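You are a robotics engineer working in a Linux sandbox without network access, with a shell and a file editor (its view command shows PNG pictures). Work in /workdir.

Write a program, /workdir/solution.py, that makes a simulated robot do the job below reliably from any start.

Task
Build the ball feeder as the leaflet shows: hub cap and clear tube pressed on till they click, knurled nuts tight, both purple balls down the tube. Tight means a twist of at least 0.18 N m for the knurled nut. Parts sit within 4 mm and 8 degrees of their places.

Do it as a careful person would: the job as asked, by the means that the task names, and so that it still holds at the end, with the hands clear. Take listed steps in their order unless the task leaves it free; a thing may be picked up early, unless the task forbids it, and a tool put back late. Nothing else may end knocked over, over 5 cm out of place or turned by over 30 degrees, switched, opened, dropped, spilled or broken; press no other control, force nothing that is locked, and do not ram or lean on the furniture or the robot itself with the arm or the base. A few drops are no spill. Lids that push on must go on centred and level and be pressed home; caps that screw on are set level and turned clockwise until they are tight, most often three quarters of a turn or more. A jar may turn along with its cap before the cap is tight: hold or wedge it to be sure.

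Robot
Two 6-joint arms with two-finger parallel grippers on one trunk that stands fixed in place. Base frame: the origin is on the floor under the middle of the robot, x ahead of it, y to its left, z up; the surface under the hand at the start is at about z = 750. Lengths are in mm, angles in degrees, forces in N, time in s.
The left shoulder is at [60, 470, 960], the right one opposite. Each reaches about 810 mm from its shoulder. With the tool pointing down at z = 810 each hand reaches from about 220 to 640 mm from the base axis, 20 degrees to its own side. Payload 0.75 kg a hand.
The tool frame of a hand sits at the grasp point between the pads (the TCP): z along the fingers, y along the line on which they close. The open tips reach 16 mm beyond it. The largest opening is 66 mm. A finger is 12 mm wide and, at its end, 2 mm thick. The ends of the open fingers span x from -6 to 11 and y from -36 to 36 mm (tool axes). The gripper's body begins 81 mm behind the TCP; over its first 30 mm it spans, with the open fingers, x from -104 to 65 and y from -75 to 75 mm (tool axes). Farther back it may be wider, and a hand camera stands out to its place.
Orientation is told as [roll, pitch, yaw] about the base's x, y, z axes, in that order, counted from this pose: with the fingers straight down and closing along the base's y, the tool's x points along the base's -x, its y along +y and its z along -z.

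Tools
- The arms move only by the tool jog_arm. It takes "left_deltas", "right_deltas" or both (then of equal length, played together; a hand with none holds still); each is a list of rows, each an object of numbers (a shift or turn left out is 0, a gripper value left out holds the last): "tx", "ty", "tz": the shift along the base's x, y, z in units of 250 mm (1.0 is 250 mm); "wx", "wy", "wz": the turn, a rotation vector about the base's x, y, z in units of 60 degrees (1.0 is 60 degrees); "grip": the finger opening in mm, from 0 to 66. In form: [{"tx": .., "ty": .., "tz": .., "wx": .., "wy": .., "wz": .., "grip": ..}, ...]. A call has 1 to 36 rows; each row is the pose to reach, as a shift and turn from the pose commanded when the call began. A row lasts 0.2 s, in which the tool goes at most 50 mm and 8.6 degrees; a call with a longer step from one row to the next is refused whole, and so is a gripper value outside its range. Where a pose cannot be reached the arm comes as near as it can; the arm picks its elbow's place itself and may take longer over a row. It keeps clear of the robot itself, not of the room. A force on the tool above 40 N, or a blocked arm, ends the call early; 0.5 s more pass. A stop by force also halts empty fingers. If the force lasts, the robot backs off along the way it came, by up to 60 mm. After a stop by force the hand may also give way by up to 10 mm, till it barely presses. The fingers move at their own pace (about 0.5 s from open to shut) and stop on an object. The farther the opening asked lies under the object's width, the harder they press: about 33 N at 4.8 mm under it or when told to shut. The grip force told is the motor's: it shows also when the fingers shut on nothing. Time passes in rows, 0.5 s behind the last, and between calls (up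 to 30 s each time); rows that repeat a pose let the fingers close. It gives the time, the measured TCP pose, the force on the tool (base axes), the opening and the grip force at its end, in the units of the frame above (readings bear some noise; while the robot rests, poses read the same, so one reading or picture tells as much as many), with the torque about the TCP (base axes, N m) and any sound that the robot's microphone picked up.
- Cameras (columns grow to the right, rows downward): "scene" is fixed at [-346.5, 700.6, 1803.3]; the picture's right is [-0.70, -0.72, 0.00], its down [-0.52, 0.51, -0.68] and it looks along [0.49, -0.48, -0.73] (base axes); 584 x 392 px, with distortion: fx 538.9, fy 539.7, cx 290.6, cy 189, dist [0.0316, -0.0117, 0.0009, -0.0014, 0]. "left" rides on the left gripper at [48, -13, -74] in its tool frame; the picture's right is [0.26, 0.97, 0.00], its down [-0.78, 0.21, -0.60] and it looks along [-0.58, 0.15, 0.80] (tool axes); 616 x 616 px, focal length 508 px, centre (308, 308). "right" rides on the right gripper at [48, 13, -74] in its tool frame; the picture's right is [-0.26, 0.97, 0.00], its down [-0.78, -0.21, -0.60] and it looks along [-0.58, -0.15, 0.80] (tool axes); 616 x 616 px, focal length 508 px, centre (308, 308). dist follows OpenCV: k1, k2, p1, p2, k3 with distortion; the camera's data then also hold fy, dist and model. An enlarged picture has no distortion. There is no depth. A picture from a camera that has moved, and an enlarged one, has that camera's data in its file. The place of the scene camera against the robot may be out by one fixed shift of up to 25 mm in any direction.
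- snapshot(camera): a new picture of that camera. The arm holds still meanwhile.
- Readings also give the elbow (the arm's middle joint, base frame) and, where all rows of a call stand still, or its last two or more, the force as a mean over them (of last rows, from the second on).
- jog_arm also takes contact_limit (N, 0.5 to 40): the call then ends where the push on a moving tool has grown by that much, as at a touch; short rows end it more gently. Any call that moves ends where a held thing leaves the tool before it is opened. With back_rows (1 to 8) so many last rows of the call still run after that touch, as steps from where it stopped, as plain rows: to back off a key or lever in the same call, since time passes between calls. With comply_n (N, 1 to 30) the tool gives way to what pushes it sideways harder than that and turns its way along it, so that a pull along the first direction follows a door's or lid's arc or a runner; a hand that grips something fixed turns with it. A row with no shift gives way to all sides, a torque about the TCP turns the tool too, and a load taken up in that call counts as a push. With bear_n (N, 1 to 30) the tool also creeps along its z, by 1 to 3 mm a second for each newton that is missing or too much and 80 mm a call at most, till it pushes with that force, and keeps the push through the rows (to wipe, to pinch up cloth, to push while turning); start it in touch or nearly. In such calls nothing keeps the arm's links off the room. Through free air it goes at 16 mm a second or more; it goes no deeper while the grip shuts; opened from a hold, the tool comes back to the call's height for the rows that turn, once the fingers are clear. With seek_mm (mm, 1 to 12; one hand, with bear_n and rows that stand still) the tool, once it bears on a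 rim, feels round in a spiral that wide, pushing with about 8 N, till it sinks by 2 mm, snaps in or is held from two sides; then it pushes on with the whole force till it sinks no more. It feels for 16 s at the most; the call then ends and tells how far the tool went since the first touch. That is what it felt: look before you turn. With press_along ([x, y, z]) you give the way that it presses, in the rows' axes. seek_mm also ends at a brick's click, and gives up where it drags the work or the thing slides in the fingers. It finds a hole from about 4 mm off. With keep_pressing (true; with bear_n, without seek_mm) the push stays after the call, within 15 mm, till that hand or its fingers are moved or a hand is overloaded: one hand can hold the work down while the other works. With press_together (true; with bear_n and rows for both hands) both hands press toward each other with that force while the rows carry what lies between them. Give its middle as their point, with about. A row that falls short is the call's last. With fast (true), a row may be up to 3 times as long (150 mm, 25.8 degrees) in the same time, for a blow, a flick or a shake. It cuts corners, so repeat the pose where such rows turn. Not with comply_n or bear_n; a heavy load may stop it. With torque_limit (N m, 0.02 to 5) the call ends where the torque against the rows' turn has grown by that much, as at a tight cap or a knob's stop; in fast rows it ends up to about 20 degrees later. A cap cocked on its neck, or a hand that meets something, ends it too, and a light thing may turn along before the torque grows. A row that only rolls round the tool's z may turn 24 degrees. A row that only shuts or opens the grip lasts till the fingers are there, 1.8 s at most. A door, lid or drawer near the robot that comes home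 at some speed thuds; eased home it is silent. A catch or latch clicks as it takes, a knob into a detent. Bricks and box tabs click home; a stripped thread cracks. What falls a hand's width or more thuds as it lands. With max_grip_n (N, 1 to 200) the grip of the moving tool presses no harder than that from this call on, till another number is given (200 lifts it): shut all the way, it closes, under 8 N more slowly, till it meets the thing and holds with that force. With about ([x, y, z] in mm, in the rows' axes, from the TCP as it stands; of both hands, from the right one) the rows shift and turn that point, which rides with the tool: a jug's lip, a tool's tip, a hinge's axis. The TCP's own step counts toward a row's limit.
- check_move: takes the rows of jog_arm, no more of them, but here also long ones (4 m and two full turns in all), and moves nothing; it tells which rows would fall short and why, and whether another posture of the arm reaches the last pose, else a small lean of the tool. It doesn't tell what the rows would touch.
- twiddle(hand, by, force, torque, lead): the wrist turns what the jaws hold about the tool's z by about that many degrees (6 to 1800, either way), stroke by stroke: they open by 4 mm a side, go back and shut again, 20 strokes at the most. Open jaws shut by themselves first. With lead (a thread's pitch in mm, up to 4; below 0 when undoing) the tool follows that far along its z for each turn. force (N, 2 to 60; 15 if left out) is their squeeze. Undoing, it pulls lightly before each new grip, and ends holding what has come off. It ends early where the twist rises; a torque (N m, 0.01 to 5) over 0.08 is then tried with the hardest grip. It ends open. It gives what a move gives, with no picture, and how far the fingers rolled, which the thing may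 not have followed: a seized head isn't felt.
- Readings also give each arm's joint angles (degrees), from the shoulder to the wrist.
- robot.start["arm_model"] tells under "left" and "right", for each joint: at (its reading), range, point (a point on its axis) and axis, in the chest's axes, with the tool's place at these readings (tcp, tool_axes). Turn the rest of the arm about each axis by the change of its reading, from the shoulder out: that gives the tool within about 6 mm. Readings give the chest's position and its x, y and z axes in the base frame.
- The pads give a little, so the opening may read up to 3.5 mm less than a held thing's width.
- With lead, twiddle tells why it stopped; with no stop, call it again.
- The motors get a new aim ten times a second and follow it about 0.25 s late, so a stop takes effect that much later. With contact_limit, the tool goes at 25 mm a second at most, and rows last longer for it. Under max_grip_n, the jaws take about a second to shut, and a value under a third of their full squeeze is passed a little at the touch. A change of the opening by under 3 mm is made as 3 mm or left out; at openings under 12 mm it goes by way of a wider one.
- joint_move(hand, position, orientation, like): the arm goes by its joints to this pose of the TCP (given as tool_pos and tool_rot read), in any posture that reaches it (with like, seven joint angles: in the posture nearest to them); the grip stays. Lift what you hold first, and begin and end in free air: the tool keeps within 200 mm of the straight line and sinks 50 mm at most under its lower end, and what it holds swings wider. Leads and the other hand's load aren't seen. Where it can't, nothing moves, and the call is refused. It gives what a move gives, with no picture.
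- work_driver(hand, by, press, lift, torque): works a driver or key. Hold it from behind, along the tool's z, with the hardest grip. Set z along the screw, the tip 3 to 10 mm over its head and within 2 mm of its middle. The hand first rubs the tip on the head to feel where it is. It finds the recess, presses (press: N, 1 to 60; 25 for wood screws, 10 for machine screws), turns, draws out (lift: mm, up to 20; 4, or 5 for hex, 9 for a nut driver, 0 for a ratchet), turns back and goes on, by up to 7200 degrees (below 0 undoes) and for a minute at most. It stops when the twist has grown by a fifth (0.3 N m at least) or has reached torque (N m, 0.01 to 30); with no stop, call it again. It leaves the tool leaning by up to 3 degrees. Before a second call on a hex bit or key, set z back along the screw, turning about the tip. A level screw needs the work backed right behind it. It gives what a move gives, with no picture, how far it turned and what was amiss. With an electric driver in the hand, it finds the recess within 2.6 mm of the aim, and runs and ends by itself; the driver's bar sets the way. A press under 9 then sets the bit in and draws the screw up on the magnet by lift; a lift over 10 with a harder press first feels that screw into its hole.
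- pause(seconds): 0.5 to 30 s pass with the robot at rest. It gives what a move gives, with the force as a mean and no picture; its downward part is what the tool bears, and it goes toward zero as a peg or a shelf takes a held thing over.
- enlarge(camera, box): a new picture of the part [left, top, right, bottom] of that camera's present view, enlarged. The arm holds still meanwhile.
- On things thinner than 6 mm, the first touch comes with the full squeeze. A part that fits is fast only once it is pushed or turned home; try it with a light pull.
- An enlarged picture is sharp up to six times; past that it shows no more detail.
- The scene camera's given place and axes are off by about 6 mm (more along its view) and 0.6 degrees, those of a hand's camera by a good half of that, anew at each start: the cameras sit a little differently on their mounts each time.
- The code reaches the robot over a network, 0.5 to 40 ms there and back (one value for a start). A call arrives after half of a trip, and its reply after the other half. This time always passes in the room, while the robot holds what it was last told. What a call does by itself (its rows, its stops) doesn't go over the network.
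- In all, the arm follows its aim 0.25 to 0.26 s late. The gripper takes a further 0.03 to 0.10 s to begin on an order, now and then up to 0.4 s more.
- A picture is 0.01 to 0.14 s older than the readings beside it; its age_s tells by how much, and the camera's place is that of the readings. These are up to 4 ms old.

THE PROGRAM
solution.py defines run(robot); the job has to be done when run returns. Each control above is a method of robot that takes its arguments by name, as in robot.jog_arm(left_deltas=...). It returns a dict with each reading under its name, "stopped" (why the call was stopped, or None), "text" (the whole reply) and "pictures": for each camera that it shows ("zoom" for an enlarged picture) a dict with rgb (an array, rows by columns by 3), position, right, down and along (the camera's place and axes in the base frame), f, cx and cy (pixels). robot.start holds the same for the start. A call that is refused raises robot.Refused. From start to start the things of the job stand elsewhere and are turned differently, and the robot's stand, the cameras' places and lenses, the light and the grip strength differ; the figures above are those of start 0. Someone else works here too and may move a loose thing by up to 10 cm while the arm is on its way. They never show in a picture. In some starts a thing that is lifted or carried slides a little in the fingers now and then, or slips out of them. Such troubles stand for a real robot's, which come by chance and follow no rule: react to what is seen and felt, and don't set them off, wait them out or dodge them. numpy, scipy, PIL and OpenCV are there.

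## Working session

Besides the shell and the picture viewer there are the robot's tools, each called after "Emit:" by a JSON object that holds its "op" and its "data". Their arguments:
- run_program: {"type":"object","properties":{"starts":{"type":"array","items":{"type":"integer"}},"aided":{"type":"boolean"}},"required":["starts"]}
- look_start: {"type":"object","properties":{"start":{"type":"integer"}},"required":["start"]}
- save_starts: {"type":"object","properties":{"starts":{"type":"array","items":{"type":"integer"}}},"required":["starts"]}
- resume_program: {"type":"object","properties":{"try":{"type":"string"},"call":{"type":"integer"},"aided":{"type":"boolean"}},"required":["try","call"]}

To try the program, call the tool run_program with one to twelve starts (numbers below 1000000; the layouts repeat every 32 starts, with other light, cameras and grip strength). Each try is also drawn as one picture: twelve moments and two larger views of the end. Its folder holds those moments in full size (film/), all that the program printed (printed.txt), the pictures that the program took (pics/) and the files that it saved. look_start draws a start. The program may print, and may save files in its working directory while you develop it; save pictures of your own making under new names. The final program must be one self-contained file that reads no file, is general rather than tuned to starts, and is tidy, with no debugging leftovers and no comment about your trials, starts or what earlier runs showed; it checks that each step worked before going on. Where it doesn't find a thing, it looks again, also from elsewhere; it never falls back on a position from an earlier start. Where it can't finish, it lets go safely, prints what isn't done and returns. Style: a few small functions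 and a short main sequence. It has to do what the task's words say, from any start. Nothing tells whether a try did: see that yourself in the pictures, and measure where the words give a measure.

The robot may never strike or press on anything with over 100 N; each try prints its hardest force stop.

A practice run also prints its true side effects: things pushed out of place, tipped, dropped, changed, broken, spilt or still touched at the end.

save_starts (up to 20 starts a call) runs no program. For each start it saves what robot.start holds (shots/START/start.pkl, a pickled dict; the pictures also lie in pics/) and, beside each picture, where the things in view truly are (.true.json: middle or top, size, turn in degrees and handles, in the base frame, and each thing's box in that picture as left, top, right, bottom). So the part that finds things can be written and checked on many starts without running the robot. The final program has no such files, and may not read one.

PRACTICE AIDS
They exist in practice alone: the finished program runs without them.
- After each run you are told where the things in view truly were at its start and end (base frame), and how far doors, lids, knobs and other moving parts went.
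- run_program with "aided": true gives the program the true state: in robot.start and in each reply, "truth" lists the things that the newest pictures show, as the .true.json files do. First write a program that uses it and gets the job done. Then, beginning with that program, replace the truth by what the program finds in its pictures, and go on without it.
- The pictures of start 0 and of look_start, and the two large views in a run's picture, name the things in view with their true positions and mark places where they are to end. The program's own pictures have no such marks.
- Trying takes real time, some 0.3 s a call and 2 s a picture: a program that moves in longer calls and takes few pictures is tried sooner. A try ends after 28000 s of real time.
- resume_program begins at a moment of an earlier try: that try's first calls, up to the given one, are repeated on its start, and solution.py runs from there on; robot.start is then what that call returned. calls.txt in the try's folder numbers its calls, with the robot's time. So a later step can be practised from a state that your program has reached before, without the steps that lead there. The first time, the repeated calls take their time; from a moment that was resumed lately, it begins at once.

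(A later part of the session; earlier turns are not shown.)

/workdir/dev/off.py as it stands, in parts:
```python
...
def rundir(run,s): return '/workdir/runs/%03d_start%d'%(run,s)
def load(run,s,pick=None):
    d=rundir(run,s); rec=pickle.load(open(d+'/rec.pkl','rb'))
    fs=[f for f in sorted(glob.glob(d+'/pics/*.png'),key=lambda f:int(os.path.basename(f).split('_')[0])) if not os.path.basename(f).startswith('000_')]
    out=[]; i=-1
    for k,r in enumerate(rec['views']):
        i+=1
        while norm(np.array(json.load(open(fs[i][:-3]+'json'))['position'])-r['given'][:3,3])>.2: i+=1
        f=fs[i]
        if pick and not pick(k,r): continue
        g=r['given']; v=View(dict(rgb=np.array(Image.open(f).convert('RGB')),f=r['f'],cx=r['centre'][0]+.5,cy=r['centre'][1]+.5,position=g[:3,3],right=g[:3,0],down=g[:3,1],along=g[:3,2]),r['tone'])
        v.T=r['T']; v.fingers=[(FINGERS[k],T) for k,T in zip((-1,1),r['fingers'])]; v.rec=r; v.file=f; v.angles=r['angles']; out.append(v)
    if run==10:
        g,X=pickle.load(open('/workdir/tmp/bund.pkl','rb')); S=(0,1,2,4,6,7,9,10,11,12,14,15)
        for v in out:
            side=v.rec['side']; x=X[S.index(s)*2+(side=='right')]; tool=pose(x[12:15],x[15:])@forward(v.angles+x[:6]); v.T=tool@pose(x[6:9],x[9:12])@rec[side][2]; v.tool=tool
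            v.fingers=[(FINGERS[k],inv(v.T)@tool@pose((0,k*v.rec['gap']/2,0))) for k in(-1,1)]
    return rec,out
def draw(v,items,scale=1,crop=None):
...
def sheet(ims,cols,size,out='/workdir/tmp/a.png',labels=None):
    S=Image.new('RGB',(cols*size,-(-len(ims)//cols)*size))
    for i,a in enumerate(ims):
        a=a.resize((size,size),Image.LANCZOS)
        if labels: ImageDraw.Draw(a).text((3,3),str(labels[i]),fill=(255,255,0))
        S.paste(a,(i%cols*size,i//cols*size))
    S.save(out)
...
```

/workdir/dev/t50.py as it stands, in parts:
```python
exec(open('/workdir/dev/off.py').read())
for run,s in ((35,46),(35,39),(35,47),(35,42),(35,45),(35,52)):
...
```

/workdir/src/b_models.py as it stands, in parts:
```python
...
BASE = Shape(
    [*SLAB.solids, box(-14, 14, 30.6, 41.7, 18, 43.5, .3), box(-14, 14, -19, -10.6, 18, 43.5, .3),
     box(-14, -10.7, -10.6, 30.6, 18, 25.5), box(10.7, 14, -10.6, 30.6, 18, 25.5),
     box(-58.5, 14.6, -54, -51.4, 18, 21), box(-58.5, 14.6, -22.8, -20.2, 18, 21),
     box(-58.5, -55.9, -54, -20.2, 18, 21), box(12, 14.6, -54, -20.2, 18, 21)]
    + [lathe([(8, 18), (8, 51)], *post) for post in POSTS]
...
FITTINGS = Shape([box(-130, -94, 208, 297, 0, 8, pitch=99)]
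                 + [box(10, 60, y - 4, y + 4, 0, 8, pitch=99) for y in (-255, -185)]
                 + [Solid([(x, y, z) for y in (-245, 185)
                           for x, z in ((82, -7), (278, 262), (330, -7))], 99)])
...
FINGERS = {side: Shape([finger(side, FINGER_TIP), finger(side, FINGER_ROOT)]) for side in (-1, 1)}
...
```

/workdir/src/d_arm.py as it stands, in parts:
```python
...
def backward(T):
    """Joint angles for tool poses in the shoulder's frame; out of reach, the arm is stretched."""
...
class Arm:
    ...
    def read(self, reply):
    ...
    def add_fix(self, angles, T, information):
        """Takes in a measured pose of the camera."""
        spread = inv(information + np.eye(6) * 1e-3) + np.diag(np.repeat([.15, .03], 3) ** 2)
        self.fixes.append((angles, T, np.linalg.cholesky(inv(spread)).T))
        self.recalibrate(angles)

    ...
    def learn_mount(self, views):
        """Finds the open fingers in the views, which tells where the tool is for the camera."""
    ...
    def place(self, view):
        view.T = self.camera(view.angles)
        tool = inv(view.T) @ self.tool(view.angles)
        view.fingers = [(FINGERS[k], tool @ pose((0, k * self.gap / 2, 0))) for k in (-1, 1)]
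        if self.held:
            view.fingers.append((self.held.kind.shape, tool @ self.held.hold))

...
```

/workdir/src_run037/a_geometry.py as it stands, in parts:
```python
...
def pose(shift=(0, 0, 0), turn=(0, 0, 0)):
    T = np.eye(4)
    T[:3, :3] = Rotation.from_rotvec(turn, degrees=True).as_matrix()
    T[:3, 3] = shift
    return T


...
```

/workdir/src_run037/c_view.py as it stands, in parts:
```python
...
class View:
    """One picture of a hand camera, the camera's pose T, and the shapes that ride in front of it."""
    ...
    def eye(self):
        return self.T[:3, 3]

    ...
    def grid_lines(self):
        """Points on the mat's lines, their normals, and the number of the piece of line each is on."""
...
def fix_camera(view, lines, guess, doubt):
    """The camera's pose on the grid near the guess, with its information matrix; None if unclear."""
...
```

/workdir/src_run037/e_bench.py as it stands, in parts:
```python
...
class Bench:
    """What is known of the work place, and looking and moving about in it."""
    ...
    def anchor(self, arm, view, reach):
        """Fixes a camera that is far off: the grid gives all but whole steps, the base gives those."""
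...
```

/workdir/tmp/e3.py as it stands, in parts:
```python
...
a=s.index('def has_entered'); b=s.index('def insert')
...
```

```bash
cd /workdir && cat src/c_view.py; cat src/d_arm.py
```

```text
# ---------------------------------------------------------------- pictures

MAT_COLOUR = np.array([-.45, 0, -.15])
# Bounds on log(red / green), log(blue / green) and log(brightness / the mat's brightness).
COLOURS = {
    "wood": [(.04, .33, -.6, -.14, -.2, 9)],
    "red": [(.6, 9, -.5, .3, -9, 9)],
    "white": [(-.15, .12, -.14, .15, .4, 9)],
    "pale": [(-.15, .12, -.14, .15, 0, 9)],
    "yellow": [(-.05, .3, -9, -.7, -.7, 9)],
    "blue": [(-9, -.2, .25, 9, -9, 9)],
    "brass": [(-.35, .36, -9, -.6, -9, 9)],
    "purple": [(.12, 9, .35, 9, -9, 9)],
    "grey": [(-.25, .4, -.55, .3, -9, .25)],
    "haze": [(-.27, .3, -.5, .15, -.4, 9)],
    "black": [(-.25, .25, -.13, .3, -9, -.1), (-9, .1, .2, 9, -9, 9), (-.3, .36, -9, -.45, -9, 9),
              (-.33, .25, -.3, .3, -9, -.7)],
}


def blur(image, sigma):
    return cv2.GaussianBlur(image.astype(np.float32), (0, 0), sigma)


def sample(image, uv, border=cv2.BORDER_REPLICATE):
    flat = uv.astype(np.float32).reshape(-1, uv.shape[-2], 2)
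    values = cv2.remap(image, flat, None, cv2.INTER_LINEAR, borderMode=border)
    return values.reshape(uv.shape[:-1] + image.shape[2:])


class View:
    """One picture of a hand camera, the camera's pose T, and the shapes that ride in front of it."""

    def __init__(self, picture, mat_tone=None):
        self.rgb, self.f = np.asarray(picture["rgb"]), picture["f"]
        self.centre = np.array([picture["cx"], picture["cy"]]) - .5
        self.size = np.array(self.rgb.shape[1::-1])
        self.given = pose(picture["position"])
        axes = np.array([picture["right"], picture["down"], picture["along"]]).T
        self.given[:3, :3] = Rotation.from_matrix(axes).as_matrix()
        self.T, self.fingers = np.eye(4), []
        r, g, b = cv2.split(blur(self.rgb, 2) + 3)
        self.mat = (g > 1.2 * r) & (g > 1.02 * b) & (b > .85 * r) & (g > 18)
        self.tones = blur(np.sqrt(self.rgb + 8.), .7)
        self.mat_tone, self.masks = mat_tone, {}
        if mat_tone is None or self.mat.mean() > .1:
            greens = self.rgb[self.mat] if self.mat.any() else self.rgb[0]
            self.mat_tone = np.log(np.median(greens, axis=0) + 4)

    @property
    def eye(self):
        return self.T[:3, 3]

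    def project(self, points):
        c = (points - self.eye) @ self.T[:3, :3]
        return c[..., :2] / np.maximum(c[..., 2:], 1) * self.f + self.centre

    def rays(self, uv):
        return np.c_[(uv - self.centre) / self.f, np.ones(len(uv))]

    def ground(self, uv, level=0):
        d = self.rays(uv) @ self.T[:3, :3].T
        return self.eye + d * (level - self.eye[2]) / np.minimum(d[:, 2:], -.01)

    def shows(self, points, others=(), margin=-.15):
        """Which points are in the picture and not behind a finger or one of the other shapes."""
        uv = self.project(points)
        seen = ((uv > 4) & (uv < self.size - 5)).all(1)
        for shape, T in [(s, self.T @ T) for s, T in self.fingers] + list(others):
            back = inv(T)
            swell = max(margin, .8) if shape in FINGERS.values() else margin
            seen[seen] = ~shape.hides(carry(back, self.eye), carry(back, points[seen]), swell)
        return seen

    def unhidden(self, *others):
        """For every third pixel, whether it looks past the fingers and the other shapes."""
        uv = np.stack(np.meshgrid(*[np.arange(1., n, 3) for n in self.size]), -1)
        return self.shows(carry(self.T, 999 * self.rays(uv.reshape(-1, 2))), others).reshape(uv.shape[:2])

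    def mask(self, colour):
        """How well each pixel has the colour, from 0 to 255."""
        if colour not in self.masks:
            shift = (MAT_COLOUR - self.mat_tone).astype(np.float32)
            r, g, b = cv2.split(np.log(blur(self.rgb, 1) + 4) + shift)
            features = r - g, b - g, np.maximum(np.maximum(r, g), b)
            depth = np.max([np.min([np.minimum(x - low, high - x) for x, low, high in
                                    zip(features, bounds[::2], bounds[1::2])], 0)
                            for bounds in COLOURS[colour]], 0)
            self.masks[colour] = (np.clip(.5 + depth / .1, 0, 1) * 255).astype(np.uint8)
        return self.masks[colour]

    def purpleness(self, points):
        """By how much red and blue outweigh green at these points."""
        r, g, b = np.log(sample(blur(self.rgb, 1), self.project(points)) + 4).mean(0)
        return (r + b) / 2 - g

    def contrast(self, shape, T, colour, shifts, others=(), band=2.):
        """For each shift of the shape, the sum round its silhouette of colour inside less outside."""
        points, uv, normals, silhouette, _ = self.outline(shape, T, others)
        stride = len(points) // 250 + 1
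        points, uv, normals = (x[silhouette][::stride] for x in (points, uv, normals))
        mm = normals * self.f / norm(points - self.eye, axis=1)[:, None]
        back = inv(T) @ self.T
        outer = ~shape.hides(back[:3, 3], carry(back, 999 * self.rays(uv + mm)))
        if not outer.any():
            return np.zeros(len(shifts)), 0
        uv = self.project(points[outer] + shifts[:, None])
        inside, outside = (sample(self.mask(colour), uv + k * band * mm[outer]) / 255 for k in (-1, 1))
        return (inside - outside).sum(1) * stride, outer.sum() * stride

    def outline(self, shape, T, others=()):
        """Visible edge points, their pixels and normals, and which are silhouette, or that or a hole."""
        points, tangents, out, holes = shape.outline(carry(inv(T), self.eye))
        points, tangents, out = carry(T, points), tangents @ T[:3, :3].T, out @ T[:3, :3].T
        seen = self.shows(points, others)
        points, tangents, out = points[seen], tangents[seen], out[seen]
        uv = self.project(points)
        normals = unit(self.project(points + .1 * tangents) - uv + 1e-9)[:, ::-1] * (-1, 1)
        normals[dot(self.project(points + out) - uv, normals) < 0] *= -1
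        return points, uv, normals, out.any(1), out.any(1) | holes[seen]

    def find_edges(self, uv, normals, width):
        """How far along each normal the best edge lies within the width, and how strong it is."""
        steps = np.arange(-width - 1, width + 1.1, .5)
        across = uv[:, None] + steps[:, None] * normals[:, None]
        along = normals[:, None, ::-1] * (1.5, -1.5)
        profile = sum(sample(self.tones, across + k * along) for k in (-1, 0, 1)) / 3
        slope, steps = norm(profile[:, 2:] - profile[:, :-2], axis=2), steps[2:-2]
        left, mid, right = slope[:, :-2], slope[:, 1:-1], slope[:, 2:]
        peaks = mid * (mid >= right) * (mid > left)
        best = np.arange(len(uv)), np.argmax(peaks * np.exp(-(steps / width) ** 2), 1)
        bend = np.minimum(left[best] - 2 * mid[best] + right[best], -1e-6)
        return steps[best[1]] + np.clip(.25 * (left[best] - right[best]) / bend, -.5, .5), peaks[best]

    def grid_lines(self):
        """Points on the mat's lines, their normals, and the number of the piece of line each is on."""
        zoom = min(self.f / 500, 2) ** .7
        s = 1.1 * zoom
        x = np.arange(-int(4 * s), int(4 * s) + 1, dtype=np.float32)
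        g0 = np.exp(-x * x / 2 / s ** 2)
        g0 /= g0.sum()
        g1, g2 = x * g0 / s ** 2, (x * x / s ** 2 - 1) * g0 / s ** 2
        g2 -= g0 * g2.sum()
        light = np.log(self.rgb.mean(2, dtype=np.float32) + 12)
        gx, gy, xx, yy, xy = (cv2.sepFilter2D(light, -1, a, b) for a, b in
                              ((g1, g0), (g0, g1), (g2, g0), (g0, g2), (g1, g1)))
        ridge = np.maximum(np.hypot((xx - yy) / 2, xy) - (xx + yy) / 2, 1e-6)
        a, b = blur((yy - xx) * ridge, 2.5 * zoom), blur(-2 * xy * ridge, 2.5 * zoom)
        angle = np.arctan2(b, a) / 2
        shift = (gx * np.cos(angle) + gy * np.sin(angle)) / ridge
        on = (cv2.erode(self.mat.astype(np.uint8), np.ones((5, 5))) > 0) & (ridge * s * s > .02)
        on &= (np.abs(shift) < .6) & (np.hypot(a, b) > .6 * blur(ridge ** 2, 2.5 * zoom))
        on[:3] = on[-3:] = on[:, :3] = on[:, -3:] = False
        pieces = cv2.connectedComponents(on.astype(np.uint8))[1][on]
        normals = np.c_[np.cos(angle[on]), np.sin(angle[on])]
        uv = np.argwhere(on)[:, ::-1] + normals * shift[on][:, None]
        long = np.bincount(pieces)[pieces] >= 6
        return uv[long], normals[long], pieces[long]


def line_axes(view, T, uv, normals):
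    """For each line point, the axis that stays constant along it, and whether it runs with the grid."""
    planes = unit(np.cross(view.rays(uv), np.c_[normals[:, ::-1] * (-1, 1), 0 * uv[:, 0]]))
    slant = np.abs(planes @ T[:3, :3].T)[:, :2]
    return slant.argmax(1), slant.min(1) < .07


def rough_camera(view, lines):
    """The camera's pose from the grid alone, up to whole grid steps, starting some degrees off."""
    uv, normals, pieces = lines
    rays, T = view.rays(uv), view.T.copy()
    numbers, counts = np.unique(pieces, return_counts=True)
    planes = np.array([np.linalg.svd(rays[pieces == n], full_matrices=False)[2][2] for n in numbers])
    for scale in (.15, .1, .07, .05, .03, .02, .01, .01, .005):
        turned = planes @ T[:3, :3].T
        axes = np.eye(3)[np.abs(turned[:, :2]).argmin(1)]
        error, J = dot(turned, axes), np.cross(turned, axes)
        JW = J.T * np.minimum(counts, 40) ** 2 / (1 + (error / scale) ** 2) ** 2
        T = moved(T, np.r_[0, 0, 0, -np.degrees(np.linalg.solve(JW @ J + np.eye(3), JW @ error))])
    axis, straight = line_axes(view, T, uv, normals)
    d = rays @ T[:3, :3].T
    slope = -d[np.arange(len(d)), axis] / d[:, 2]
    weight = straight * (d[:, 2] / norm(d, axis=1)) ** 2
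    heights = T[2, 3] + np.arange(-60, 60, .5)
    waves = np.array([np.exp(2j * np.pi / GRID * np.outer(heights, slope[axis == k])) @ weight[axis == k]
                      for k in (0, 1)])
    best = np.abs(waves).sum(0).argmax()
    phase = -np.angle(waves[:, best]) * GRID / 2 / np.pi
    T[:3, 3] = np.r_[phase + np.round((T[:2, 3] - phase) / GRID) * GRID, heights[best]]
    return T


def fix_camera(view, lines, guess, doubt):
    """The camera's pose on the grid near the guess, with its information matrix; None if unclear."""
    uv, normals, _ = lines
    axis, straight = line_axes(view, guess, uv, normals)
    rays, axis, T = view.rays(uv[straight]), axis[straight], guess
    if len(rays) < 150:
        return None
    each, prior = np.arange(len(rays)), np.diag(np.repeat(doubt, 3) ** -2.)
    for scale in (4, 3, 2, 1.5, 1, .7, .5, .4):
        d = rays @ T[:3, :3].T
        reach = T[2, 3] / np.maximum(-d[:, 2], .05)
        error = (T[axis, 3] + reach * d[each, axis] + GRID / 2) % GRID - GRID / 2
        slope = np.eye(3)[axis]
        slope[:, 2] = d[each, axis] / np.maximum(-d[:, 2], .05)
        pixel = reach * norm(slope, axis=1) / view.f
        miss = error / np.maximum(1, 1.5 * pixel)
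        J = np.c_[slope, np.radians(np.cross(d * reach[:, None], slope))]
        JW = J.T * np.minimum(pixel, .3 / pixel) / (1 + (miss / scale) ** 2) ** 2
        T = moved(T, -np.linalg.solve(JW @ J + prior, JW @ error + prior @ offset(T, guess)))
    return (T, JW @ J) if np.mean(np.abs(miss) < .7) > .65 else None


def fit(views, shape, guess, doubt, widths=(3, 2, 1.5, 1, .7), others=(), pivot=None, riders=()):
    """Fits the shape's edges to the views. Gives the pose, and the share of its outline that was met.

    The doubts say how far it may have shifted and turned about the pivot; the widths (mm) how far
    edges are sought. Riders are further shapes, posed in its frame.
    """
    first = frame = pose(carry(guess, shape.middle) if pivot is None else pivot)
    T, prior, met = guess, np.diag(np.array(doubt, float) ** -2), np.zeros(1)
    for width in widths:
        H, b, met = prior.copy(), -prior @ offset(frame, first), [np.zeros(1)]
        group = [(shape, T)] + [(rider, T @ U) for rider, U in riders]
        for view, k in product(views, range(len(group))):
            points, uv, normals, _, bold = view.outline(*group[k], [*others, *group[:k], *group[k + 1:]])
            if len(points) < 5:
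                continue
            depth = (points - view.eye) @ view.T[:3, 2]
            pixel = np.median(depth) / view.f
            span = np.clip(round(width / pixel), 2, 24)
            error, strength = view.find_edges(uv, normals, span)
            slope = np.c_[normals, -dot(normals, uv - view.centre) / view.f] @ view.T[:3, :3].T
            slope *= view.f / depth[:, None]
            J = np.c_[slope, np.radians(np.cross(points - frame[:3, 3], slope))]
            weight = np.clip(strength / .35, 0, 1) ** 2 / (1 + (3 * error / span) ** 2) ** 2
            JW = J.T * weight * np.where(bold, 1, .5) / (1 + (.25 / pixel) ** 2)
            H, b = H + JW @ J, b + JW @ error
            met.append(((np.abs(error) < max(1, .35 / pixel)) & (strength > .15))[bold])
        frame = moved(frame, np.linalg.solve(H, b))
        T = frame @ inv(first) @ guess
    return T, np.concatenate(met).mean()


# ---------------------------------------------------------------- the arms

UPPER_ARM, UPPER_BEND, FOREARM, HAND_LENGTH = 305.85, 11.228, 300, 200
JOINT_LOW = np.array([-150, -60, 33, -110, 14, -168])
JOINT_HIGH = np.array([150, 67, 158, 110, 120, 168])
JOINT_SLACK = np.array([.12, .55, .35, .1, .2, .1])
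SLACK_GROWTH = np.array([0, .007, .002, 0, 0, 0])  # for each degree that the upper arm leans out
PITCH_JOINTS = np.array([0, 1, 1, 0, 1, 0])
JOINT_STIFFNESS = np.array([80, 330, 300, 60, 100, 25])  # N m per radian
ROW_KEYS = ("tx", "ty", "tz", "wx", "wy", "wz")
ROW_UNITS = np.array([250, 250, 250, 60, 60, 60])
OPEN = 66
DECK_FRONT, DECK_TOP, COLUMN_RADIUS = 123, -127, 80
# How far the joint zeros, the camera's mount and the shoulder's place may be off, and the board slide.
CALIBRATION_DOUBT = np.r_[[3] * 6, [.15] * 3, [.2] * 3, 999, 999, 10, .3, .3, .3, 3, 3, .3]


def forward(angles):
    """Tool poses in the shoulder's frame."""
    q = np.radians(angles)
    upper, fore = q[..., 1] + np.radians(UPPER_BEND), q[..., 1] + q[..., 2]
    out = UPPER_ARM * np.sin(upper) + FOREARM * np.sin(fore)
    wrist = [out * np.cos(q[..., 0]), out * np.sin(q[..., 0]),
             UPPER_ARM * np.cos(upper) + FOREARM * np.cos(fore)]
    T = np.zeros(q.shape[:-1] + (4, 4)) + np.eye(4)
    T[..., :3, :3] = (Rotation.from_euler("ZY", np.stack([q[..., 0], fore], -1))
                      * Rotation.from_euler("ZYZ", q[..., 3:])).as_matrix()
    T[..., :3, 3] = np.stack(wrist, -1) + HAND_LENGTH * T[..., :3, 2]
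    return T


def backward(T):
    """Joint angles for tool poses in the shoulder's frame; out of reach, the arm is stretched."""
    x, y, z = np.moveaxis(T[..., :3, 3] - HAND_LENGTH * T[..., :3, 2], -1, 0)
    span = (x * x + y * y + z * z - UPPER_ARM ** 2 - FOREARM ** 2) / (2 * UPPER_ARM * FOREARM)
    elbow, swing = np.arccos(np.clip(span, -1, .985)), np.arctan2(y, x)
    upper = np.arctan2(np.hypot(x, y), z) - np.arctan2(FOREARM * np.sin(elbow),
                                                       UPPER_ARM + FOREARM * np.cos(elbow))
    c, s, cf, sf = np.cos(swing), np.sin(swing), np.cos(upper + elbow), np.sin(upper + elbow)
    axes = np.array([[c * cf, s * cf, -sf], [-s, c, 0 * c], [c * sf, s * sf, cf]])
    Q = np.moveaxis(axes, (0, 1), (-2, -1)) @ T[..., :3, :3]
    angles = [swing, upper, elbow, np.arctan2(Q[..., 1, 2], Q[..., 0, 2]),
              np.arccos(np.clip(Q[..., 2, 2], -1, 1)), np.arctan2(Q[..., 2, 1], -Q[..., 2, 0])]
    return np.degrees(np.stack(angles, -1)) + (0, -UPPER_BEND, UPPER_BEND, 0, 0, 0)


def deck_room(T):
    """How far the hand is from the deck and the arm's column, for tool poses in the shoulder's frame."""
    x, y, z = np.moveaxis(T[..., :3, :3] @ HAND_POINTS.T + T[..., :3, 3:], -2, 0)
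    return np.minimum(np.maximum(x - DECK_FRONT, z - DECK_TOP), np.hypot(x, y) - COLUMN_RADIUS).min(-1)


def between(corners, step=.5):
    """A dense path of joint angles through the corners."""
    legs = [np.linspace(a, b, int(np.abs(b - a).max() / step) + 2) for a, b in zip(corners, corners[1:])]
    return np.vstack(legs)


class Arm:
    """One arm: its readings, its calibration against the bench, and its moves."""

    def __init__(self, robot, side):
        self.robot, self.side, self.sign = robot, side, 1 if side == "left" else -1
        self.shoulder = np.array([60, 470 * self.sign, 960])
        self.slack, self.held, self.fixes, self.mat_tone = np.zeros(6), None, [], None
        self.clicked, self.older_fixes = False, 0
        self.read(robot.start)
        self.aimed = self.angles
        given = View(robot.start["pictures"][side]).given
        self.mount = inv(pose(self.shoulder) @ forward(self.angles)) @ given
        self.expected = np.r_[np.zeros(12), self.shoulder - (470, -40, 757), np.zeros(6)]
        self.calibration = self.expected.copy()

    def read(self, reply):
        T = pose(np.array(reply[self.side + "_tool_pos"]) - self.shoulder)
        T[:3, :3] = Rotation.from_euler("xyz", reply[self.side + "_tool_rot"], degrees=True).as_matrix()
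        self.angles, self.reply = backward(T @ FINGERS_DOWN), reply
        self.clicked |= "snap" in str(reply.get("heard"))
        self.gap = reply[self.side + "_finger_gap"]
        self.force = np.array(reply[self.side + "_contact_force"])
        self.torque = np.array(reply[self.side + "_ft_torque"])
        return reply

    def tool(self, angles=None, calibration=None):
        """Where the tool truly is at these joint readings."""
        x = self.calibration if calibration is None else calibration
        return pose(x[12:15], x[15:18]) @ forward((self.angles if angles is None else angles) + x[:6])

    def camera(self, angles, calibration=None):
        x = self.calibration if calibration is None else calibration
        return self.tool(angles, x) @ pose(x[6:9], x[9:12]) @ self.mount

    def joints(self, T):
        x = self.calibration
        return backward(inv(pose(x[12:15], x[15:18])) @ T) - x[:6]

    def room(self, angles):
        """The room to the deck, both as the robot reckons it and as it truly is."""
        return np.minimum(deck_room(forward(angles)), deck_room(forward(angles + self.calibration[:6])))

    def strain(self, angles):
        """A cost that grows toward the joints' limits and the deck, and is infinite beyond them."""
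        room = np.minimum(angles - JOINT_LOW, JOINT_HIGH - angles) / (20, 6, 14, 70, 20, 30)
        room = np.concatenate([room, self.room(angles)[..., None] / 24], -1)
        return np.where((room > 0).all(-1), (np.maximum(0, 1 - room) ** 2).sum(-1), np.inf)

    def add_fix(self, angles, T, information):
        """Takes in a measured pose of the camera."""
        spread = inv(information + np.eye(6) * 1e-3) + np.diag(np.repeat([.15, .03], 3) ** 2)
        self.fixes.append((angles, T, np.linalg.cholesky(inv(spread)).T))
        self.recalibrate(angles)

    def fixed_poses(self, calibration):
        """The measured poses of the camera, the older ones as they are after the work board's slide."""
        x, y, angle = calibration[18:]
        poses = np.array([T for _, T, _ in self.fixes])
        poses[:self.older_fixes] = pose((x, y, 0), (0, 0, angle)) @ poses[:self.older_fixes]
        return poses

    def allow_slide(self):
        """Notes that the work board may have slid on the table since the fixes so far."""
        poses = self.fixed_poses(self.calibration)
        self.fixes = [(angles, T, weight) for (angles, _, weight), T in zip(self.fixes, poses)]
        self.older_fixes, self.calibration[18:] = len(poses), 0

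    def recalibrate(self, angles):
        """Fits the calibration to all fixes, most closely to those near these joint angles."""
        readings, _, weights = map(np.array, zip(*self.fixes))
        near = np.exp(-(norm(readings - angles, axis=1) / 25) ** 2)
        weights = weights * (.3 + .7 * near)[:, None, None]

        def misfit(x):
            errors = weights @ offset(self.camera(readings, x), self.fixed_poses(x))[..., None]
            return np.r_[errors.ravel(), (x - self.expected) / CALIBRATION_DOUBT]

        self.calibration = least_squares(misfit, self.calibration, loss="soft_l1", f_scale=1.5).x

    def learn_mount(self, views):
        """Finds the open fingers in the views, which tells where the tool is for the camera."""
        tips = Shape([finger(side, np.add(FINGER_TIP, (0, self.gap / 2, 0))) for side in (-1, 1)])
        keep = tips.edges[:, 2] > -15
        tips.edges, tips.is_hole = tips.edges[keep], tips.is_hole[keep]
        for view in views:
            view.T, view.fingers = self.mount, []
        shifts = patch(9, .75, np.arange(-18, 18.1, 1.5)) @ self.mount[:3, :3].T
        scores = sum(view.contrast(tips, np.eye(4), "grey", shifts, band=1)[0] for view in views)
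        T, met = fit(views, tips, pose(shifts[scores.argmax()]), [2, 2, 2, .3, .3, .3],
                     (1.2, .8, .6, .4, .4))
        if met > .7:
            self.expected[6:12] = offset(inv(T), np.eye(4))
            self.calibration[6:12] = self.expected[6:12]
            self.recalibrate(self.angles)
        return met > .7

    def picture(self):
        """A new view, posed as the calibration has it."""
        view = View(self.robot.snapshot(camera=self.side)["pictures"][self.side], self.mat_tone)
        self.mat_tone, view.angles = view.mat_tone, self.angles
        self.place(view)
        return view

    def place(self, view):
        view.T = self.camera(view.angles)
        tool = inv(view.T) @ self.tool(view.angles)
        view.fingers = [(FINGERS[k], tool @ pose((0, k * self.gap / 2, 0))) for k in (-1, 1)]
        if self.held:
            view.fingers.append((self.held.kind.shape, tool @ self.held.hold))

    def send(self, steps, grip=None, **options):
        """One call of the arm: steps are shifts and turns from the pose commanded last."""
        rows = [dict(zip(ROW_KEYS, (step / ROW_UNITS).tolist())) for step in steps]
        if grip is not None:
            rows[0]["grip"] = float(np.clip(grip, 0, OPEN))
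        try:
            reply = self.read(self.robot.jog_arm(**{self.side + "_deltas": rows}, **options))
        except self.robot.Refused as refusal:
            raise Trouble("a move was refused: %s" % refusal)
        if reply["stopped"] or "out of reach" in reply["text"]:
            self.aimed, self.slack = self.angles, np.zeros(6)
            why = reply["stopped"] or "out of reach"
            raise (Resisted if "torque grew" in why else Trouble)("the %s arm: %s" % (self.side, why))
        if self.lost_hold():
            raise Trouble("the %s slipped out of the fingers" % self.held.name)

    def lost_hold(self):
        return self.held is not None and self.gap < self.held.width - 4

    def origin(self, trust):
        """Where a move starts: with full trust at the readings, with none where the last was aimed."""
        return self.aimed + trust * (self.angles - self.aimed)

    def follow(self, path, pace=40., trust=1., led=1, **options):
        """Runs along a dense path of joint angles, leading the led joints by their friction's slack."""
        path = np.vstack([self.origin(trust), path])
        aims, haste = [path[0] + self.slack], 3 if options.get("fast") else 1
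        for before, after in zip(path, path[1:]):
            band = JOINT_SLACK + SLACK_GROWTH * max(after[1], 0)
            self.slack = np.clip(self.slack + 4 * led * (after - before), -band, band)
            aims.append(after + self.slack)
        aims, self.aimed = np.array(aims), path[-1]
        steps = offset(forward(aims[1:]), forward(aims[:-1]))
        spent = np.maximum(norm(steps[:, :3], axis=1) / pace, norm(steps[:, 3:], axis=1) / min(pace, 8))
        spent = np.r_[0, np.cumsum(spent / haste + 1e-9)]
        speeds = np.ones(int(spent[-1] + 1.9))
        speeds[[0, -1]] = .55
        marks = np.r_[0, np.cumsum(speeds), speeds.sum()] * spent[-1] / speeds.sum()
        poses = forward(np.array([np.interp(marks, spent, joint) for joint in aims.T]).T)
        for first in range(0, len(poses) - 1, 36):
            self.send(offset(poses[first + 1:first + 37], poses[first]), **options)

    def straight(self, *goals, pace=10., trust=1., **options):
        """Moves the tool along straight lines through the poses."""
        path, start = [], self.tool(self.origin(trust))
        for goal in goals:
            step = offset(goal, start)
            n = int(norm(step) / 2) + 2
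            path += [moved(start, step * k / n) for k in range(1, n + 1)]
            start = goal
        self.follow(self.joints(np.array(path)), pace, trust, **options)

    def shift(self, step, pace=6.):
        """Moves the command on by the step, whatever holds the tool up."""
        self.straight(moved(self.tool(self.aimed), step), pace=pace, trust=0)

    def correct(self, step):
        """Shifts the tool by a small step. It goes up and down for it, since joints at rest stick."""
        aim = moved(self.tool(self.aimed), step)
        self.straight(above(aim, 10), aim, pace=5, trust=0, led=PITCH_JOINTS)

    def aim_at(self, angles):
        poses = forward(np.linspace(self.aimed, angles, 4))
        self.aimed = angles
        self.send(offset(poses[1:], poses[0]))

    def push(self, point, force):
        """Leads the soft joints on, so that the point pushes harder by about this force."""
        local = carry(inv(self.tool()), point)
        shifts = np.array([carry(T, local) - point for T in self.tool(self.angles + .01 * np.eye(6))])
        self.aim_at(self.aimed + np.degrees(shifts @ force / np.radians(.01) / 1000 / JOINT_STIFFNESS))

    def relax(self):
        """Takes the command back to where the tool is, so that it presses on nothing."""
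        self.aimed, self.slack = self.aimed + self.slack, np.zeros(6)
        self.aim_at(self.angles)

    def grip(self, opening, rows=1, **options):
        self.send(np.zeros((rows, 6)), opening, **options)
```

```bash
cd /workdir && cat >> dev/off.py <<'EOF'

def replay(run, s, upto=10**9):
    """Views of a tidy run, posed by calibrating anew from its pictures."""
    d=rundir(run,s); fs=sorted(glob.glob(d+'/pics/*.png'),key=lambda f:int(os.path.basename(f).split('_')[0]))
    def pic(f):
        j=json.load(open(f[:-3]+'json')); j['rgb']=np.array(Image.open(f).convert('RGB')); return j
    ref=pickle.load(open('/workdir/shots/0/start.pkl','rb')) if os.path.exists('/workdir/shots/0/start.pkl') else None
    class R: pass
    r=R(); r.start=ref; b=Bench(r); V=[]
    for arm in b.arms:
        mine=[f for f in fs if f.endswith(arm.side+'.png') and not os.path.basename(f).startswith('000_') and int(os.path.basename(f).split('_')[0])<=upto]
        views=[]
        for k,f in enumerate(mine):
            v=View(pic(f),arm.mat_tone); arm.mat_tone=v.mat_tone; v.n=int(os.path.basename(f).split('_')[0]); v.side=arm.side; v.file=f
            v.angles=backward(inv(pose(arm.shoulder))@v.given@inv(arm.mount)); arm.angles=v.angles; arm.place(v)
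            if not arm.fixes: b.anchor(arm,v,220)
            elif k<3: b.anchor(arm,v,40)
            else:
                fix=fix_camera(v,v.grid_lines(),v.T,(2,.5))
                if fix: arm.add_fix(v.angles,*fix); arm.fixes=arm.fixes[:8]+arm.fixes[8:][-14:]
            arm.place(v); views.append(v)
            if k==7:
                arm.learn_mount(views[:4]); [arm.place(x) for x in views]
        V+=views
    return b,sorted(V,key=lambda v:v.n)
EOF
ls shots | head -3; cat runs/037_start25/pics/584_right.json; export OMP_NUM_THREADS=1
cat > dev/t51.py <<'EOF'
exec(open('/workdir/dev/off.py').read())
s=int(sys.argv[1]); t=time.time()
b,V=replay(37,s)
print(time.time()-t, len(V))
for v in V: v.masks={}; v.fingers=[(FINGERS_K,T) for FINGERS_K,T in zip((-1,1),[T for _,T in v.fingers])]
pickle.dump(([(a.calibration,a.mount) for a in b.arms],[{k:x for k,x in v.__dict__.items() if k not in ('rgb','tones','mat','masks')} for v in V]),open('/workdir/tmp/rp%d.pkl'%s,'wb'))
print([(v.n,v.side[0]) for v in V])
EOF
(python3 dev/t51.py 25 > tmp/o25.txt 2>&1 &  python3 dev/t51.py 23 > tmp/o23.txt 2>&1; wait); cat tmp/o25.txt tmp/o23.txt; nproc
```

```text
0
1
10
{"position": [286.3, -688.0, 1079.3], "right": [0.9902, -0.1187, -0.0746], "down": [-0.0793, -0.913, 0.4001], "along": [-0.1156, -0.3903, -0.9135], "f": 507.5, "cx": 308.0, "cy": 308.0, "age_s": 0.024}20.67630958557129 200
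[(3, 'l'), (6, 'l'), (8, 'l'), (11, 'l'), (13, 'l'), (15, 'l'), (18, 'l'), (20, 'l'), (23, 'l'), (27, 'r'), (29, 'r'), (32, 'r'), (34, 'r'), (36, 'r'), (39, 'r'), (41, 'r'), (44, 'r'), (48, 'l'), (51, 'l'), (55, 'r'), (58, 'r'), (70, 'r'), (72, 'r'), (84, 'r'), (87, 'r'), (89, 'r'), (91, 'r'), (94, 'r'), (98, 'l'), (100, 'l'), (104, 'r'), (106, 'r'), (117, 'r'), (119, 'r'), (127, 'r'), (136, 'r'), (152, 'l'), (154, 'l'), (157, 'r'), (160, 'r'), (167, 'r'), (174, 'r'), (185, 'r'), (187, 'r'), (189, 'r'), (192, 'r'), (194, 'r'), (196, 'r'), (205, 'r'), (207, 'r'), (210, 'r'), (212, 'r'), (214, 'r'), (216, 'r'), (218, 'r'), (224, 'r'), (226, 'r'), (229, 'l'), (231, 'l'), (234, 'l'), (236, 'l'), (242, 'l'), (244, 'l'), (263, 'l'), (265, 'l'), (268, 'r'), (271, 'r'), (273, 'r'), (275, 'r'), (281, 'r'), (283, 'r'), (295, 'r'), (297, 'r'), (299, 'r'), (301, 'r'), (304, 'r'), (310, 'r'), (312, 'r'), (314, 'r'), (316, 'r'), (319, 'l'), (321, 'l'), (324, 'l'), (326, 'l'), (328, 'l'), (330, 'l'), (332, 'l'), (334, 'l'), (336, 'l'), (339, 'r'), (341, 'r'), (343, 'r'), (345, 'r'), (347, 'r'), (350, 'r'), (352, 'r'), (354, 'r'), (356, 'r'), (359, 'l'), (361, 'l'), (363, 'l'), (365, 'l'), (367, 'l'), (369, 'l'), (371, 'l'), (373, 'l'), (376, 'l'), (379, 'r'), (381, 'r'), (383, 'r'), (385, 'r'), (387, 'r'), (389, 'r'), (391, 'r'), (393, 'r'), (395, 'r'), (399, 'l'), (401, 'l'), (403, 'l'), (405, 'l'), (407, 'l'), (409, 'l'), (411, 'l'), (413, 'l'), (415, 'l'), (418, 'r'), (420, 'r'), (422, 'r'), (424, 'r'), (427, 'r'), (429, 'r'), (431, 'r'), (433, 'r'), (435, 'r'), (441, 'r'), (443, 'r'), (446, 'l'), (448, 'l'), (450, 'l'), (453, 'l'), (455, 'l'), (458, 'r'), (460, 'r'), (462, 'r'), (464, 'r'), (466, 'r'), (469, 'l'), (471, 'l'), (473, 'l'), (475, 'l'), (478, 'l'), (480, 'l'), (482, 'l'),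 (484, 'l'), (486, 'l'), (489, 'r'), (491, 'r'), (493, 'r'), (495, 'r'), (497, 'r'), (499, 'r'), (501, 'r'), (503, 'r'), (505, 'r'), (508, 'l'), (511, 'l'), (513, 'l'), (515, 'l'), (517, 'l'), (519, 'l'), (521, 'l'), (523, 'l'), (525, 'l'), (528, 'r'), (530, 'r'), (532, 'r'), (534, 'r'), (536, 'r'), (538, 'r'), (540, 'r'), (542, 'r'), (544, 'r'), (548, 'l'), (550, 'l'), (552, 'l'), (554, 'l'), (556, 'l'), (558, 'l'), (560, 'l'), (562, 'l'), (564, 'l'), (567, 'r'), (569, 'r'), (571, 'r'), (573, 'r'), (575, 'r'), (577, 'r'), (579, 'r'), (582, 'r'), (584, 'r')]
17.258524179458618 152
[(3, 'l'), (6, 'l'), (8, 'l'), (11, 'l'), (13, 'l'), (15, 'l'), (18, 'l'), (20, 'l'), (23, 'l'), (27, 'r'), (29, 'r'), (32, 'r'), (34, 'r'), (37, 'r'), (39, 'r'), (41, 'r'), (44, 'r'), (48, 'l'), (51, 'l'), (55, 'r'), (58, 'r'), (76, 'r'), (78, 'r'), (80, 'r'), (83, 'r'), (85, 'r'), (89, 'l'), (91, 'l'), (93, 'l'), (96, 'l'), (98, 'l'), (100, 'l'), (102, 'l'), (104, 'l'), (107, 'l'), (109, 'l'), (111, 'l'), (113, 'l'), (117, 'r'), (119, 'r'), (121, 'r'), (123, 'r'), (125, 'r'), (128, 'r'), (130, 'r'), (132, 'r'), (134, 'r'), (138, 'l'), (140, 'l'), (142, 'l'), (144, 'l'), (147, 'l'), (149, 'l'), (151, 'l'), (153, 'l'), (155, 'l'), (159, 'r'), (161, 'r'), (163, 'r'), (165, 'r'), (167, 'r'), (169, 'r'), (171, 'r'), (174, 'r'), (176, 'r'), (180, 'l'), (182, 'l'), (184, 'l'), (186, 'l'), (188, 'l'), (190, 'l'), (192, 'l'), (194, 'l'), (197, 'l'), (200, 'r'), (202, 'r'), (204, 'r'), (206, 'r'), (208, 'r'), (211, 'r'), (213, 'r'), (215, 'r'), (217, 'r'), (224, 'r'), (226, 'r'), (230, 'l'), (232, 'l'), (234, 'l'), (236, 'l'), (238, 'l'), (241, 'r'), (243, 'r'), (245, 'r'), (248, 'r'), (250, 'r'), (253, 'r'), (255, 'r'), (257, 'r'), (261, 'l'), (263, 'l'), (265, 'l'), (267, 'l'), (269, 'l'), (271, 'l'),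 (273, 'l'), (275, 'l'), (277, 'l'), (280, 'r'), (283, 'r'), (285, 'r'), (287, 'r'), (289, 'r'), (291, 'r'), (293, 'r'), (295, 'r'), (297, 'r'), (301, 'l'), (303, 'l'), (305, 'l'), (307, 'l'), (309, 'l'), (311, 'l'), (313, 'l'), (315, 'l'), (317, 'l'), (321, 'r'), (323, 'r'), (325, 'r'), (327, 'r'), (329, 'r'), (331, 'r'), (333, 'r'), (335, 'r'), (337, 'r'), (340, 'l'), (343, 'l'), (345, 'l'), (347, 'l'), (349, 'l'), (351, 'l'), (353, 'l'), (355, 'l'), (357, 'l'), (360, 'r'), (362, 'r'), (364, 'r'), (366, 'r'), (369, 'r'), (371, 'r'), (373, 'r'), (375, 'r'), (377, 'r')]
1
```

```bash
cd /workdir && cat >> dev/off.py <<'EOF'

def replayed(s, lo, hi):
    cal,R=pickle.load(open('/workdir/tmp/rp%d.pkl'%s,'rb')); V=[]
    for r in R:
        if lo<=r['n']<=hi:
            j=json.load(open(r['file'][:-3]+'json')); j['rgb']=np.array(Image.open(r['file']).convert('RGB'))
            v=View(j,r['mat_tone']); v.__dict__.update(r); v.fingers=[(FINGERS[k],T) for k,T in r['fingers']]; V.append(v)
    class Rb: pass
    r=Rb(); r.start=pickle.load(open('/workdir/shots/0/start.pkl','rb')); b=Bench(r)
    for a,(c,m) in zip(b.arms,cal): a.calibration,a.mount=c,m
    return b,V
EOF
export OMP_NUM_THREADS=1
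cat > dev/t52.py <<'EOF'
exec(open('/workdir/dev/off.py').read())
b,V=replayed(25,379,395)
sheet([draw(v,[(FITTINGS,np.eye(4)),(BASE,np.eye(4))]) for v in V],5,380,labels=[v.n for v in V])
b,V=replayed(23,76,85); b,W=replayed(23,128,134)
sheet([draw(v,[(FITTINGS,np.eye(4)),(BASE,np.eye(4))]) for v in V+W],5,380,out='/workdir/tmp/b.png',labels=[v.n for v in V+W])
EOF
python3 dev/t52.py
```

```text
(no output)
```

View /workdir/tmp/a.png

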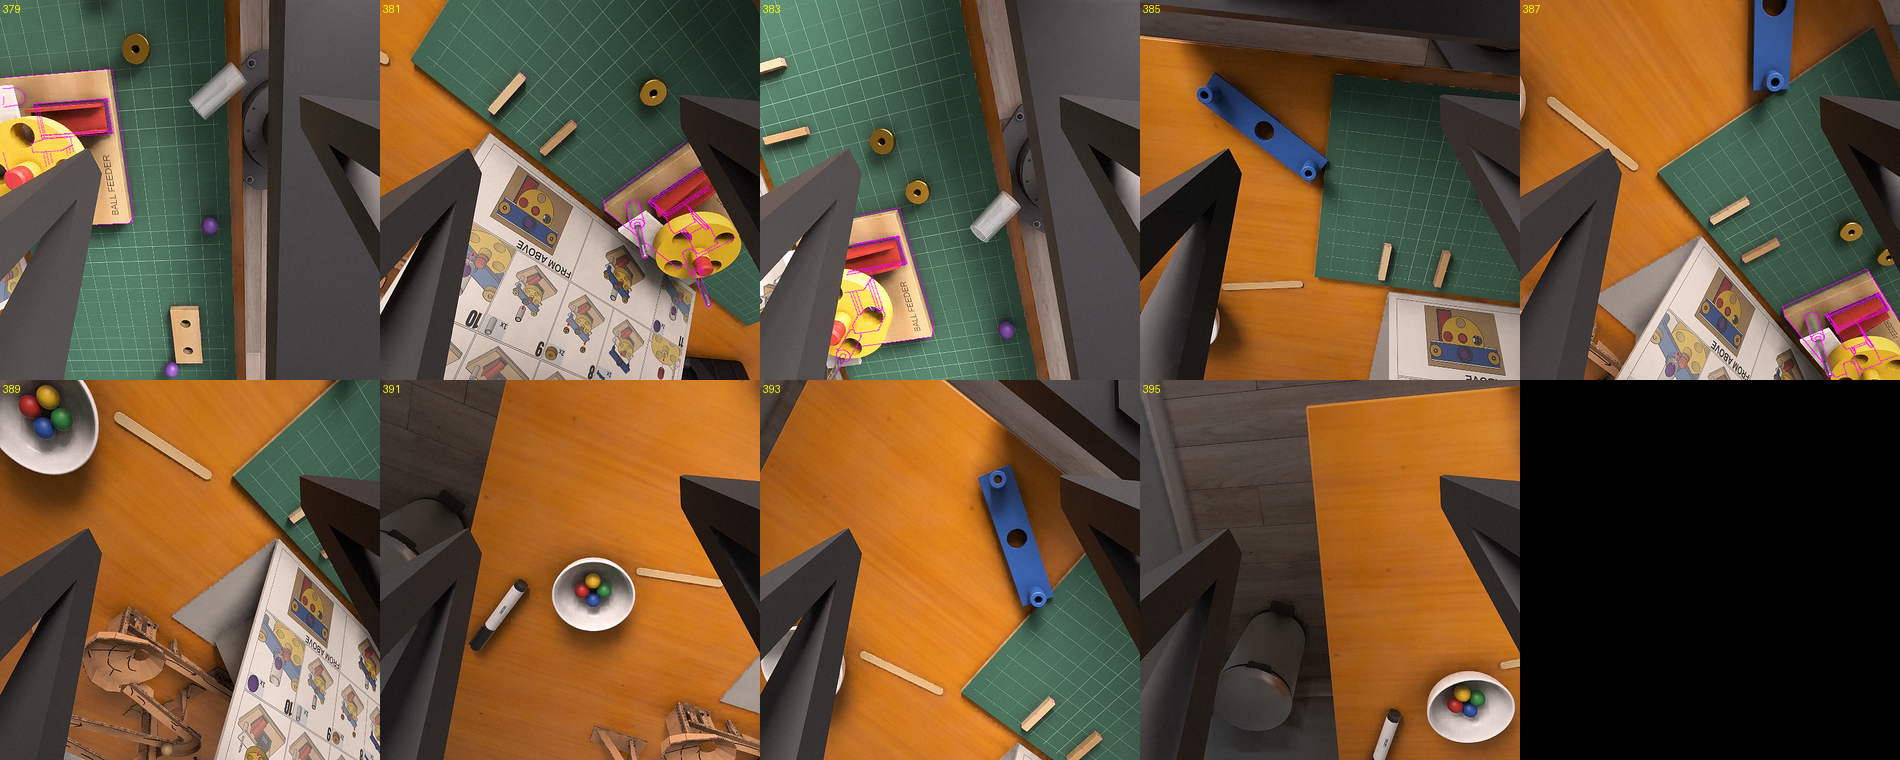

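View /workdir/tmp/b.png

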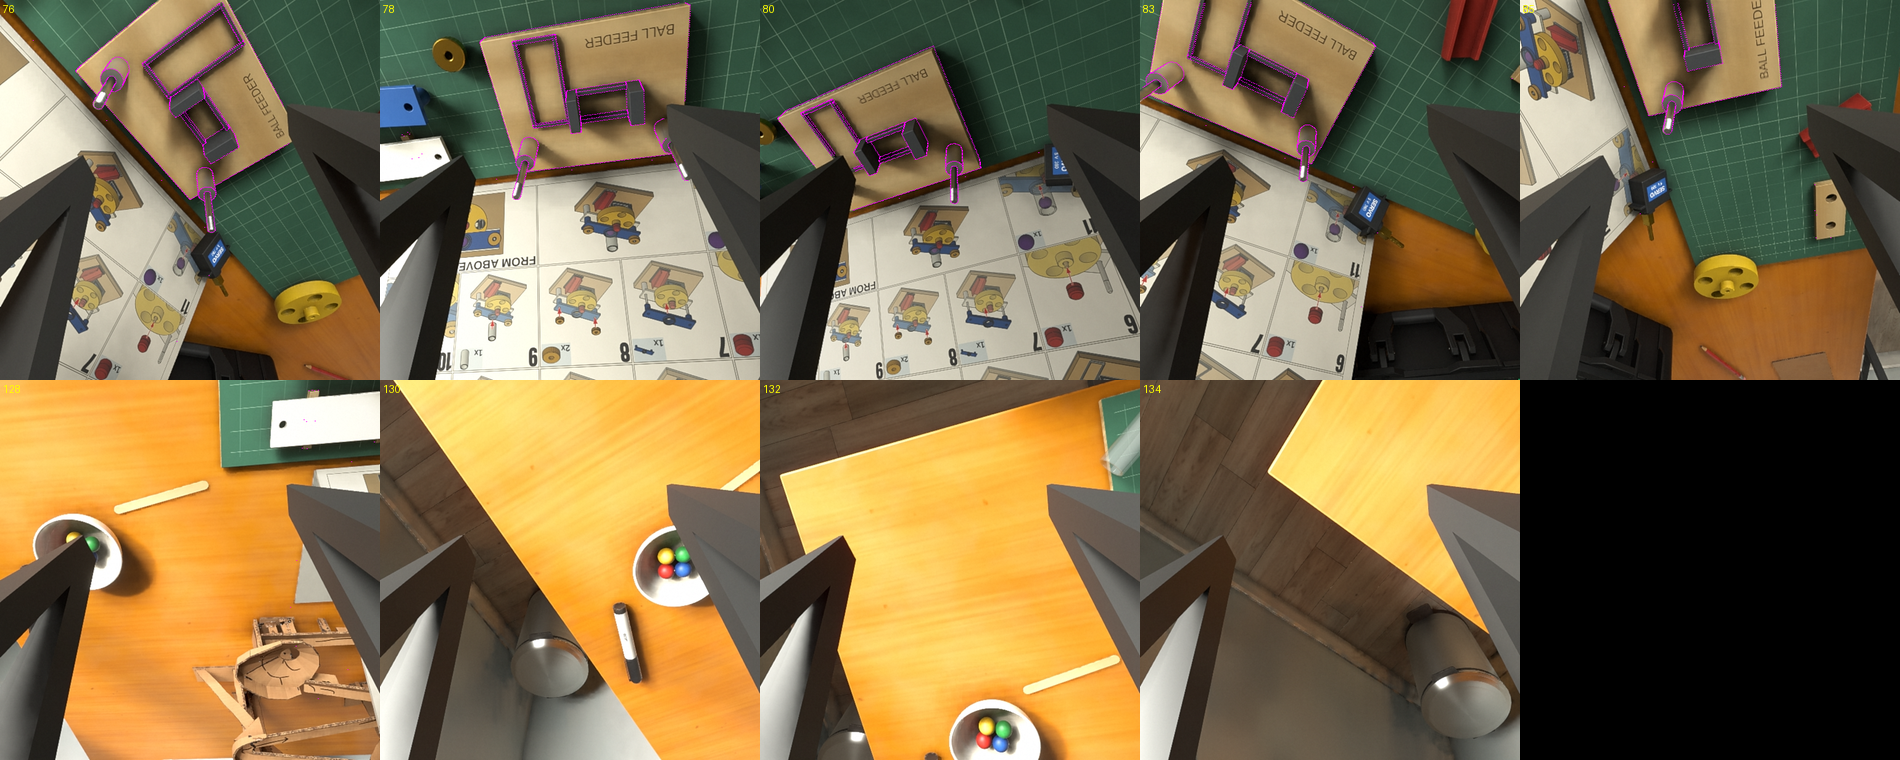

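```bash
cd /workdir && export OMP_NUM_THREADS=1
cat > dev/t52.py <<'EOF'
exec(open('/workdir/dev/off.py').read())
b,V=replayed(25,39,44); b,W=replayed(25,263,316)
sheet([draw(v,[]) for v in V+W],5,380,labels=[v.n for v in V+W])
EOF
python3 dev/t52.py; sed -n 235,300p runs/037_start25/calls.txt | tr '\n' ';'
```

```text
235 447.7 s snapshot;236 449.5 s jog_arm;237 449.5 s snapshot;238 451.0 s jog_arm;239 452.5 s jog_arm;240 453.6 s jog_arm;241 455.7 s jog_arm;242 459.9 s jog_arm;243 459.9 s snapshot;244 461.6 s jog_arm;245 461.6 s snapshot;246 463.9 s jog_arm;247 467.0 s jog_arm;248 470.3 s jog_arm;249 473.6 s jog_arm;250 474.9 s jog_arm;251 476.0 s jog_arm;252 477.1 s jog_arm;253 478.2 s jog_arm;254 480.8 s jog_arm;255 482.3 s jog_arm;256 482.3 s snapshot;257 485.0 s jog_arm;258 485.0 s snapshot;259 488.2 s jog_arm;260 488.3 s snapshot;261 491.3 s jog_arm;262 491.3 s snapshot;263 494.2 s jog_arm;264 494.2 s snapshot;265 495.9 s pause;266 497.2 s jog_arm;267 498.7 s pause;268 499.8 s jog_arm;269 502.3 s jog_arm;270 502.3 s snapshot;271 505.2 s jog_arm;272 505.2 s snapshot;273 508.4 s jog_arm;274 508.4 s snapshot;275 511.5 s jog_arm;276 511.5 s snapshot;277 514.2 s jog_arm;278 517.7 s jog_arm;279 517.7 s snapshot;280 519.7 s jog_arm;281 519.8 s snapshot;282 521.8 s jog_arm;283 521.8 s snapshot;284 524.6 s jog_arm;285 524.6 s snapshot;286 527.1 s jog_arm;287 527.1 s snapshot;288 528.5 s jog_arm;289 528.5 s snapshot;290 530.5 s jog_arm;291 530.5 s snapshot;292 532.1 s jog_arm;293 532.1 s snapshot;294 534.3 s jog_arm;295 534.3 s snapshot;296 536.5 s jog_arm;297 539.4 s jog_arm;298 539.4 s snapshot;299 541.7 s jog_arm;300 541.7 s snapshot;
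```

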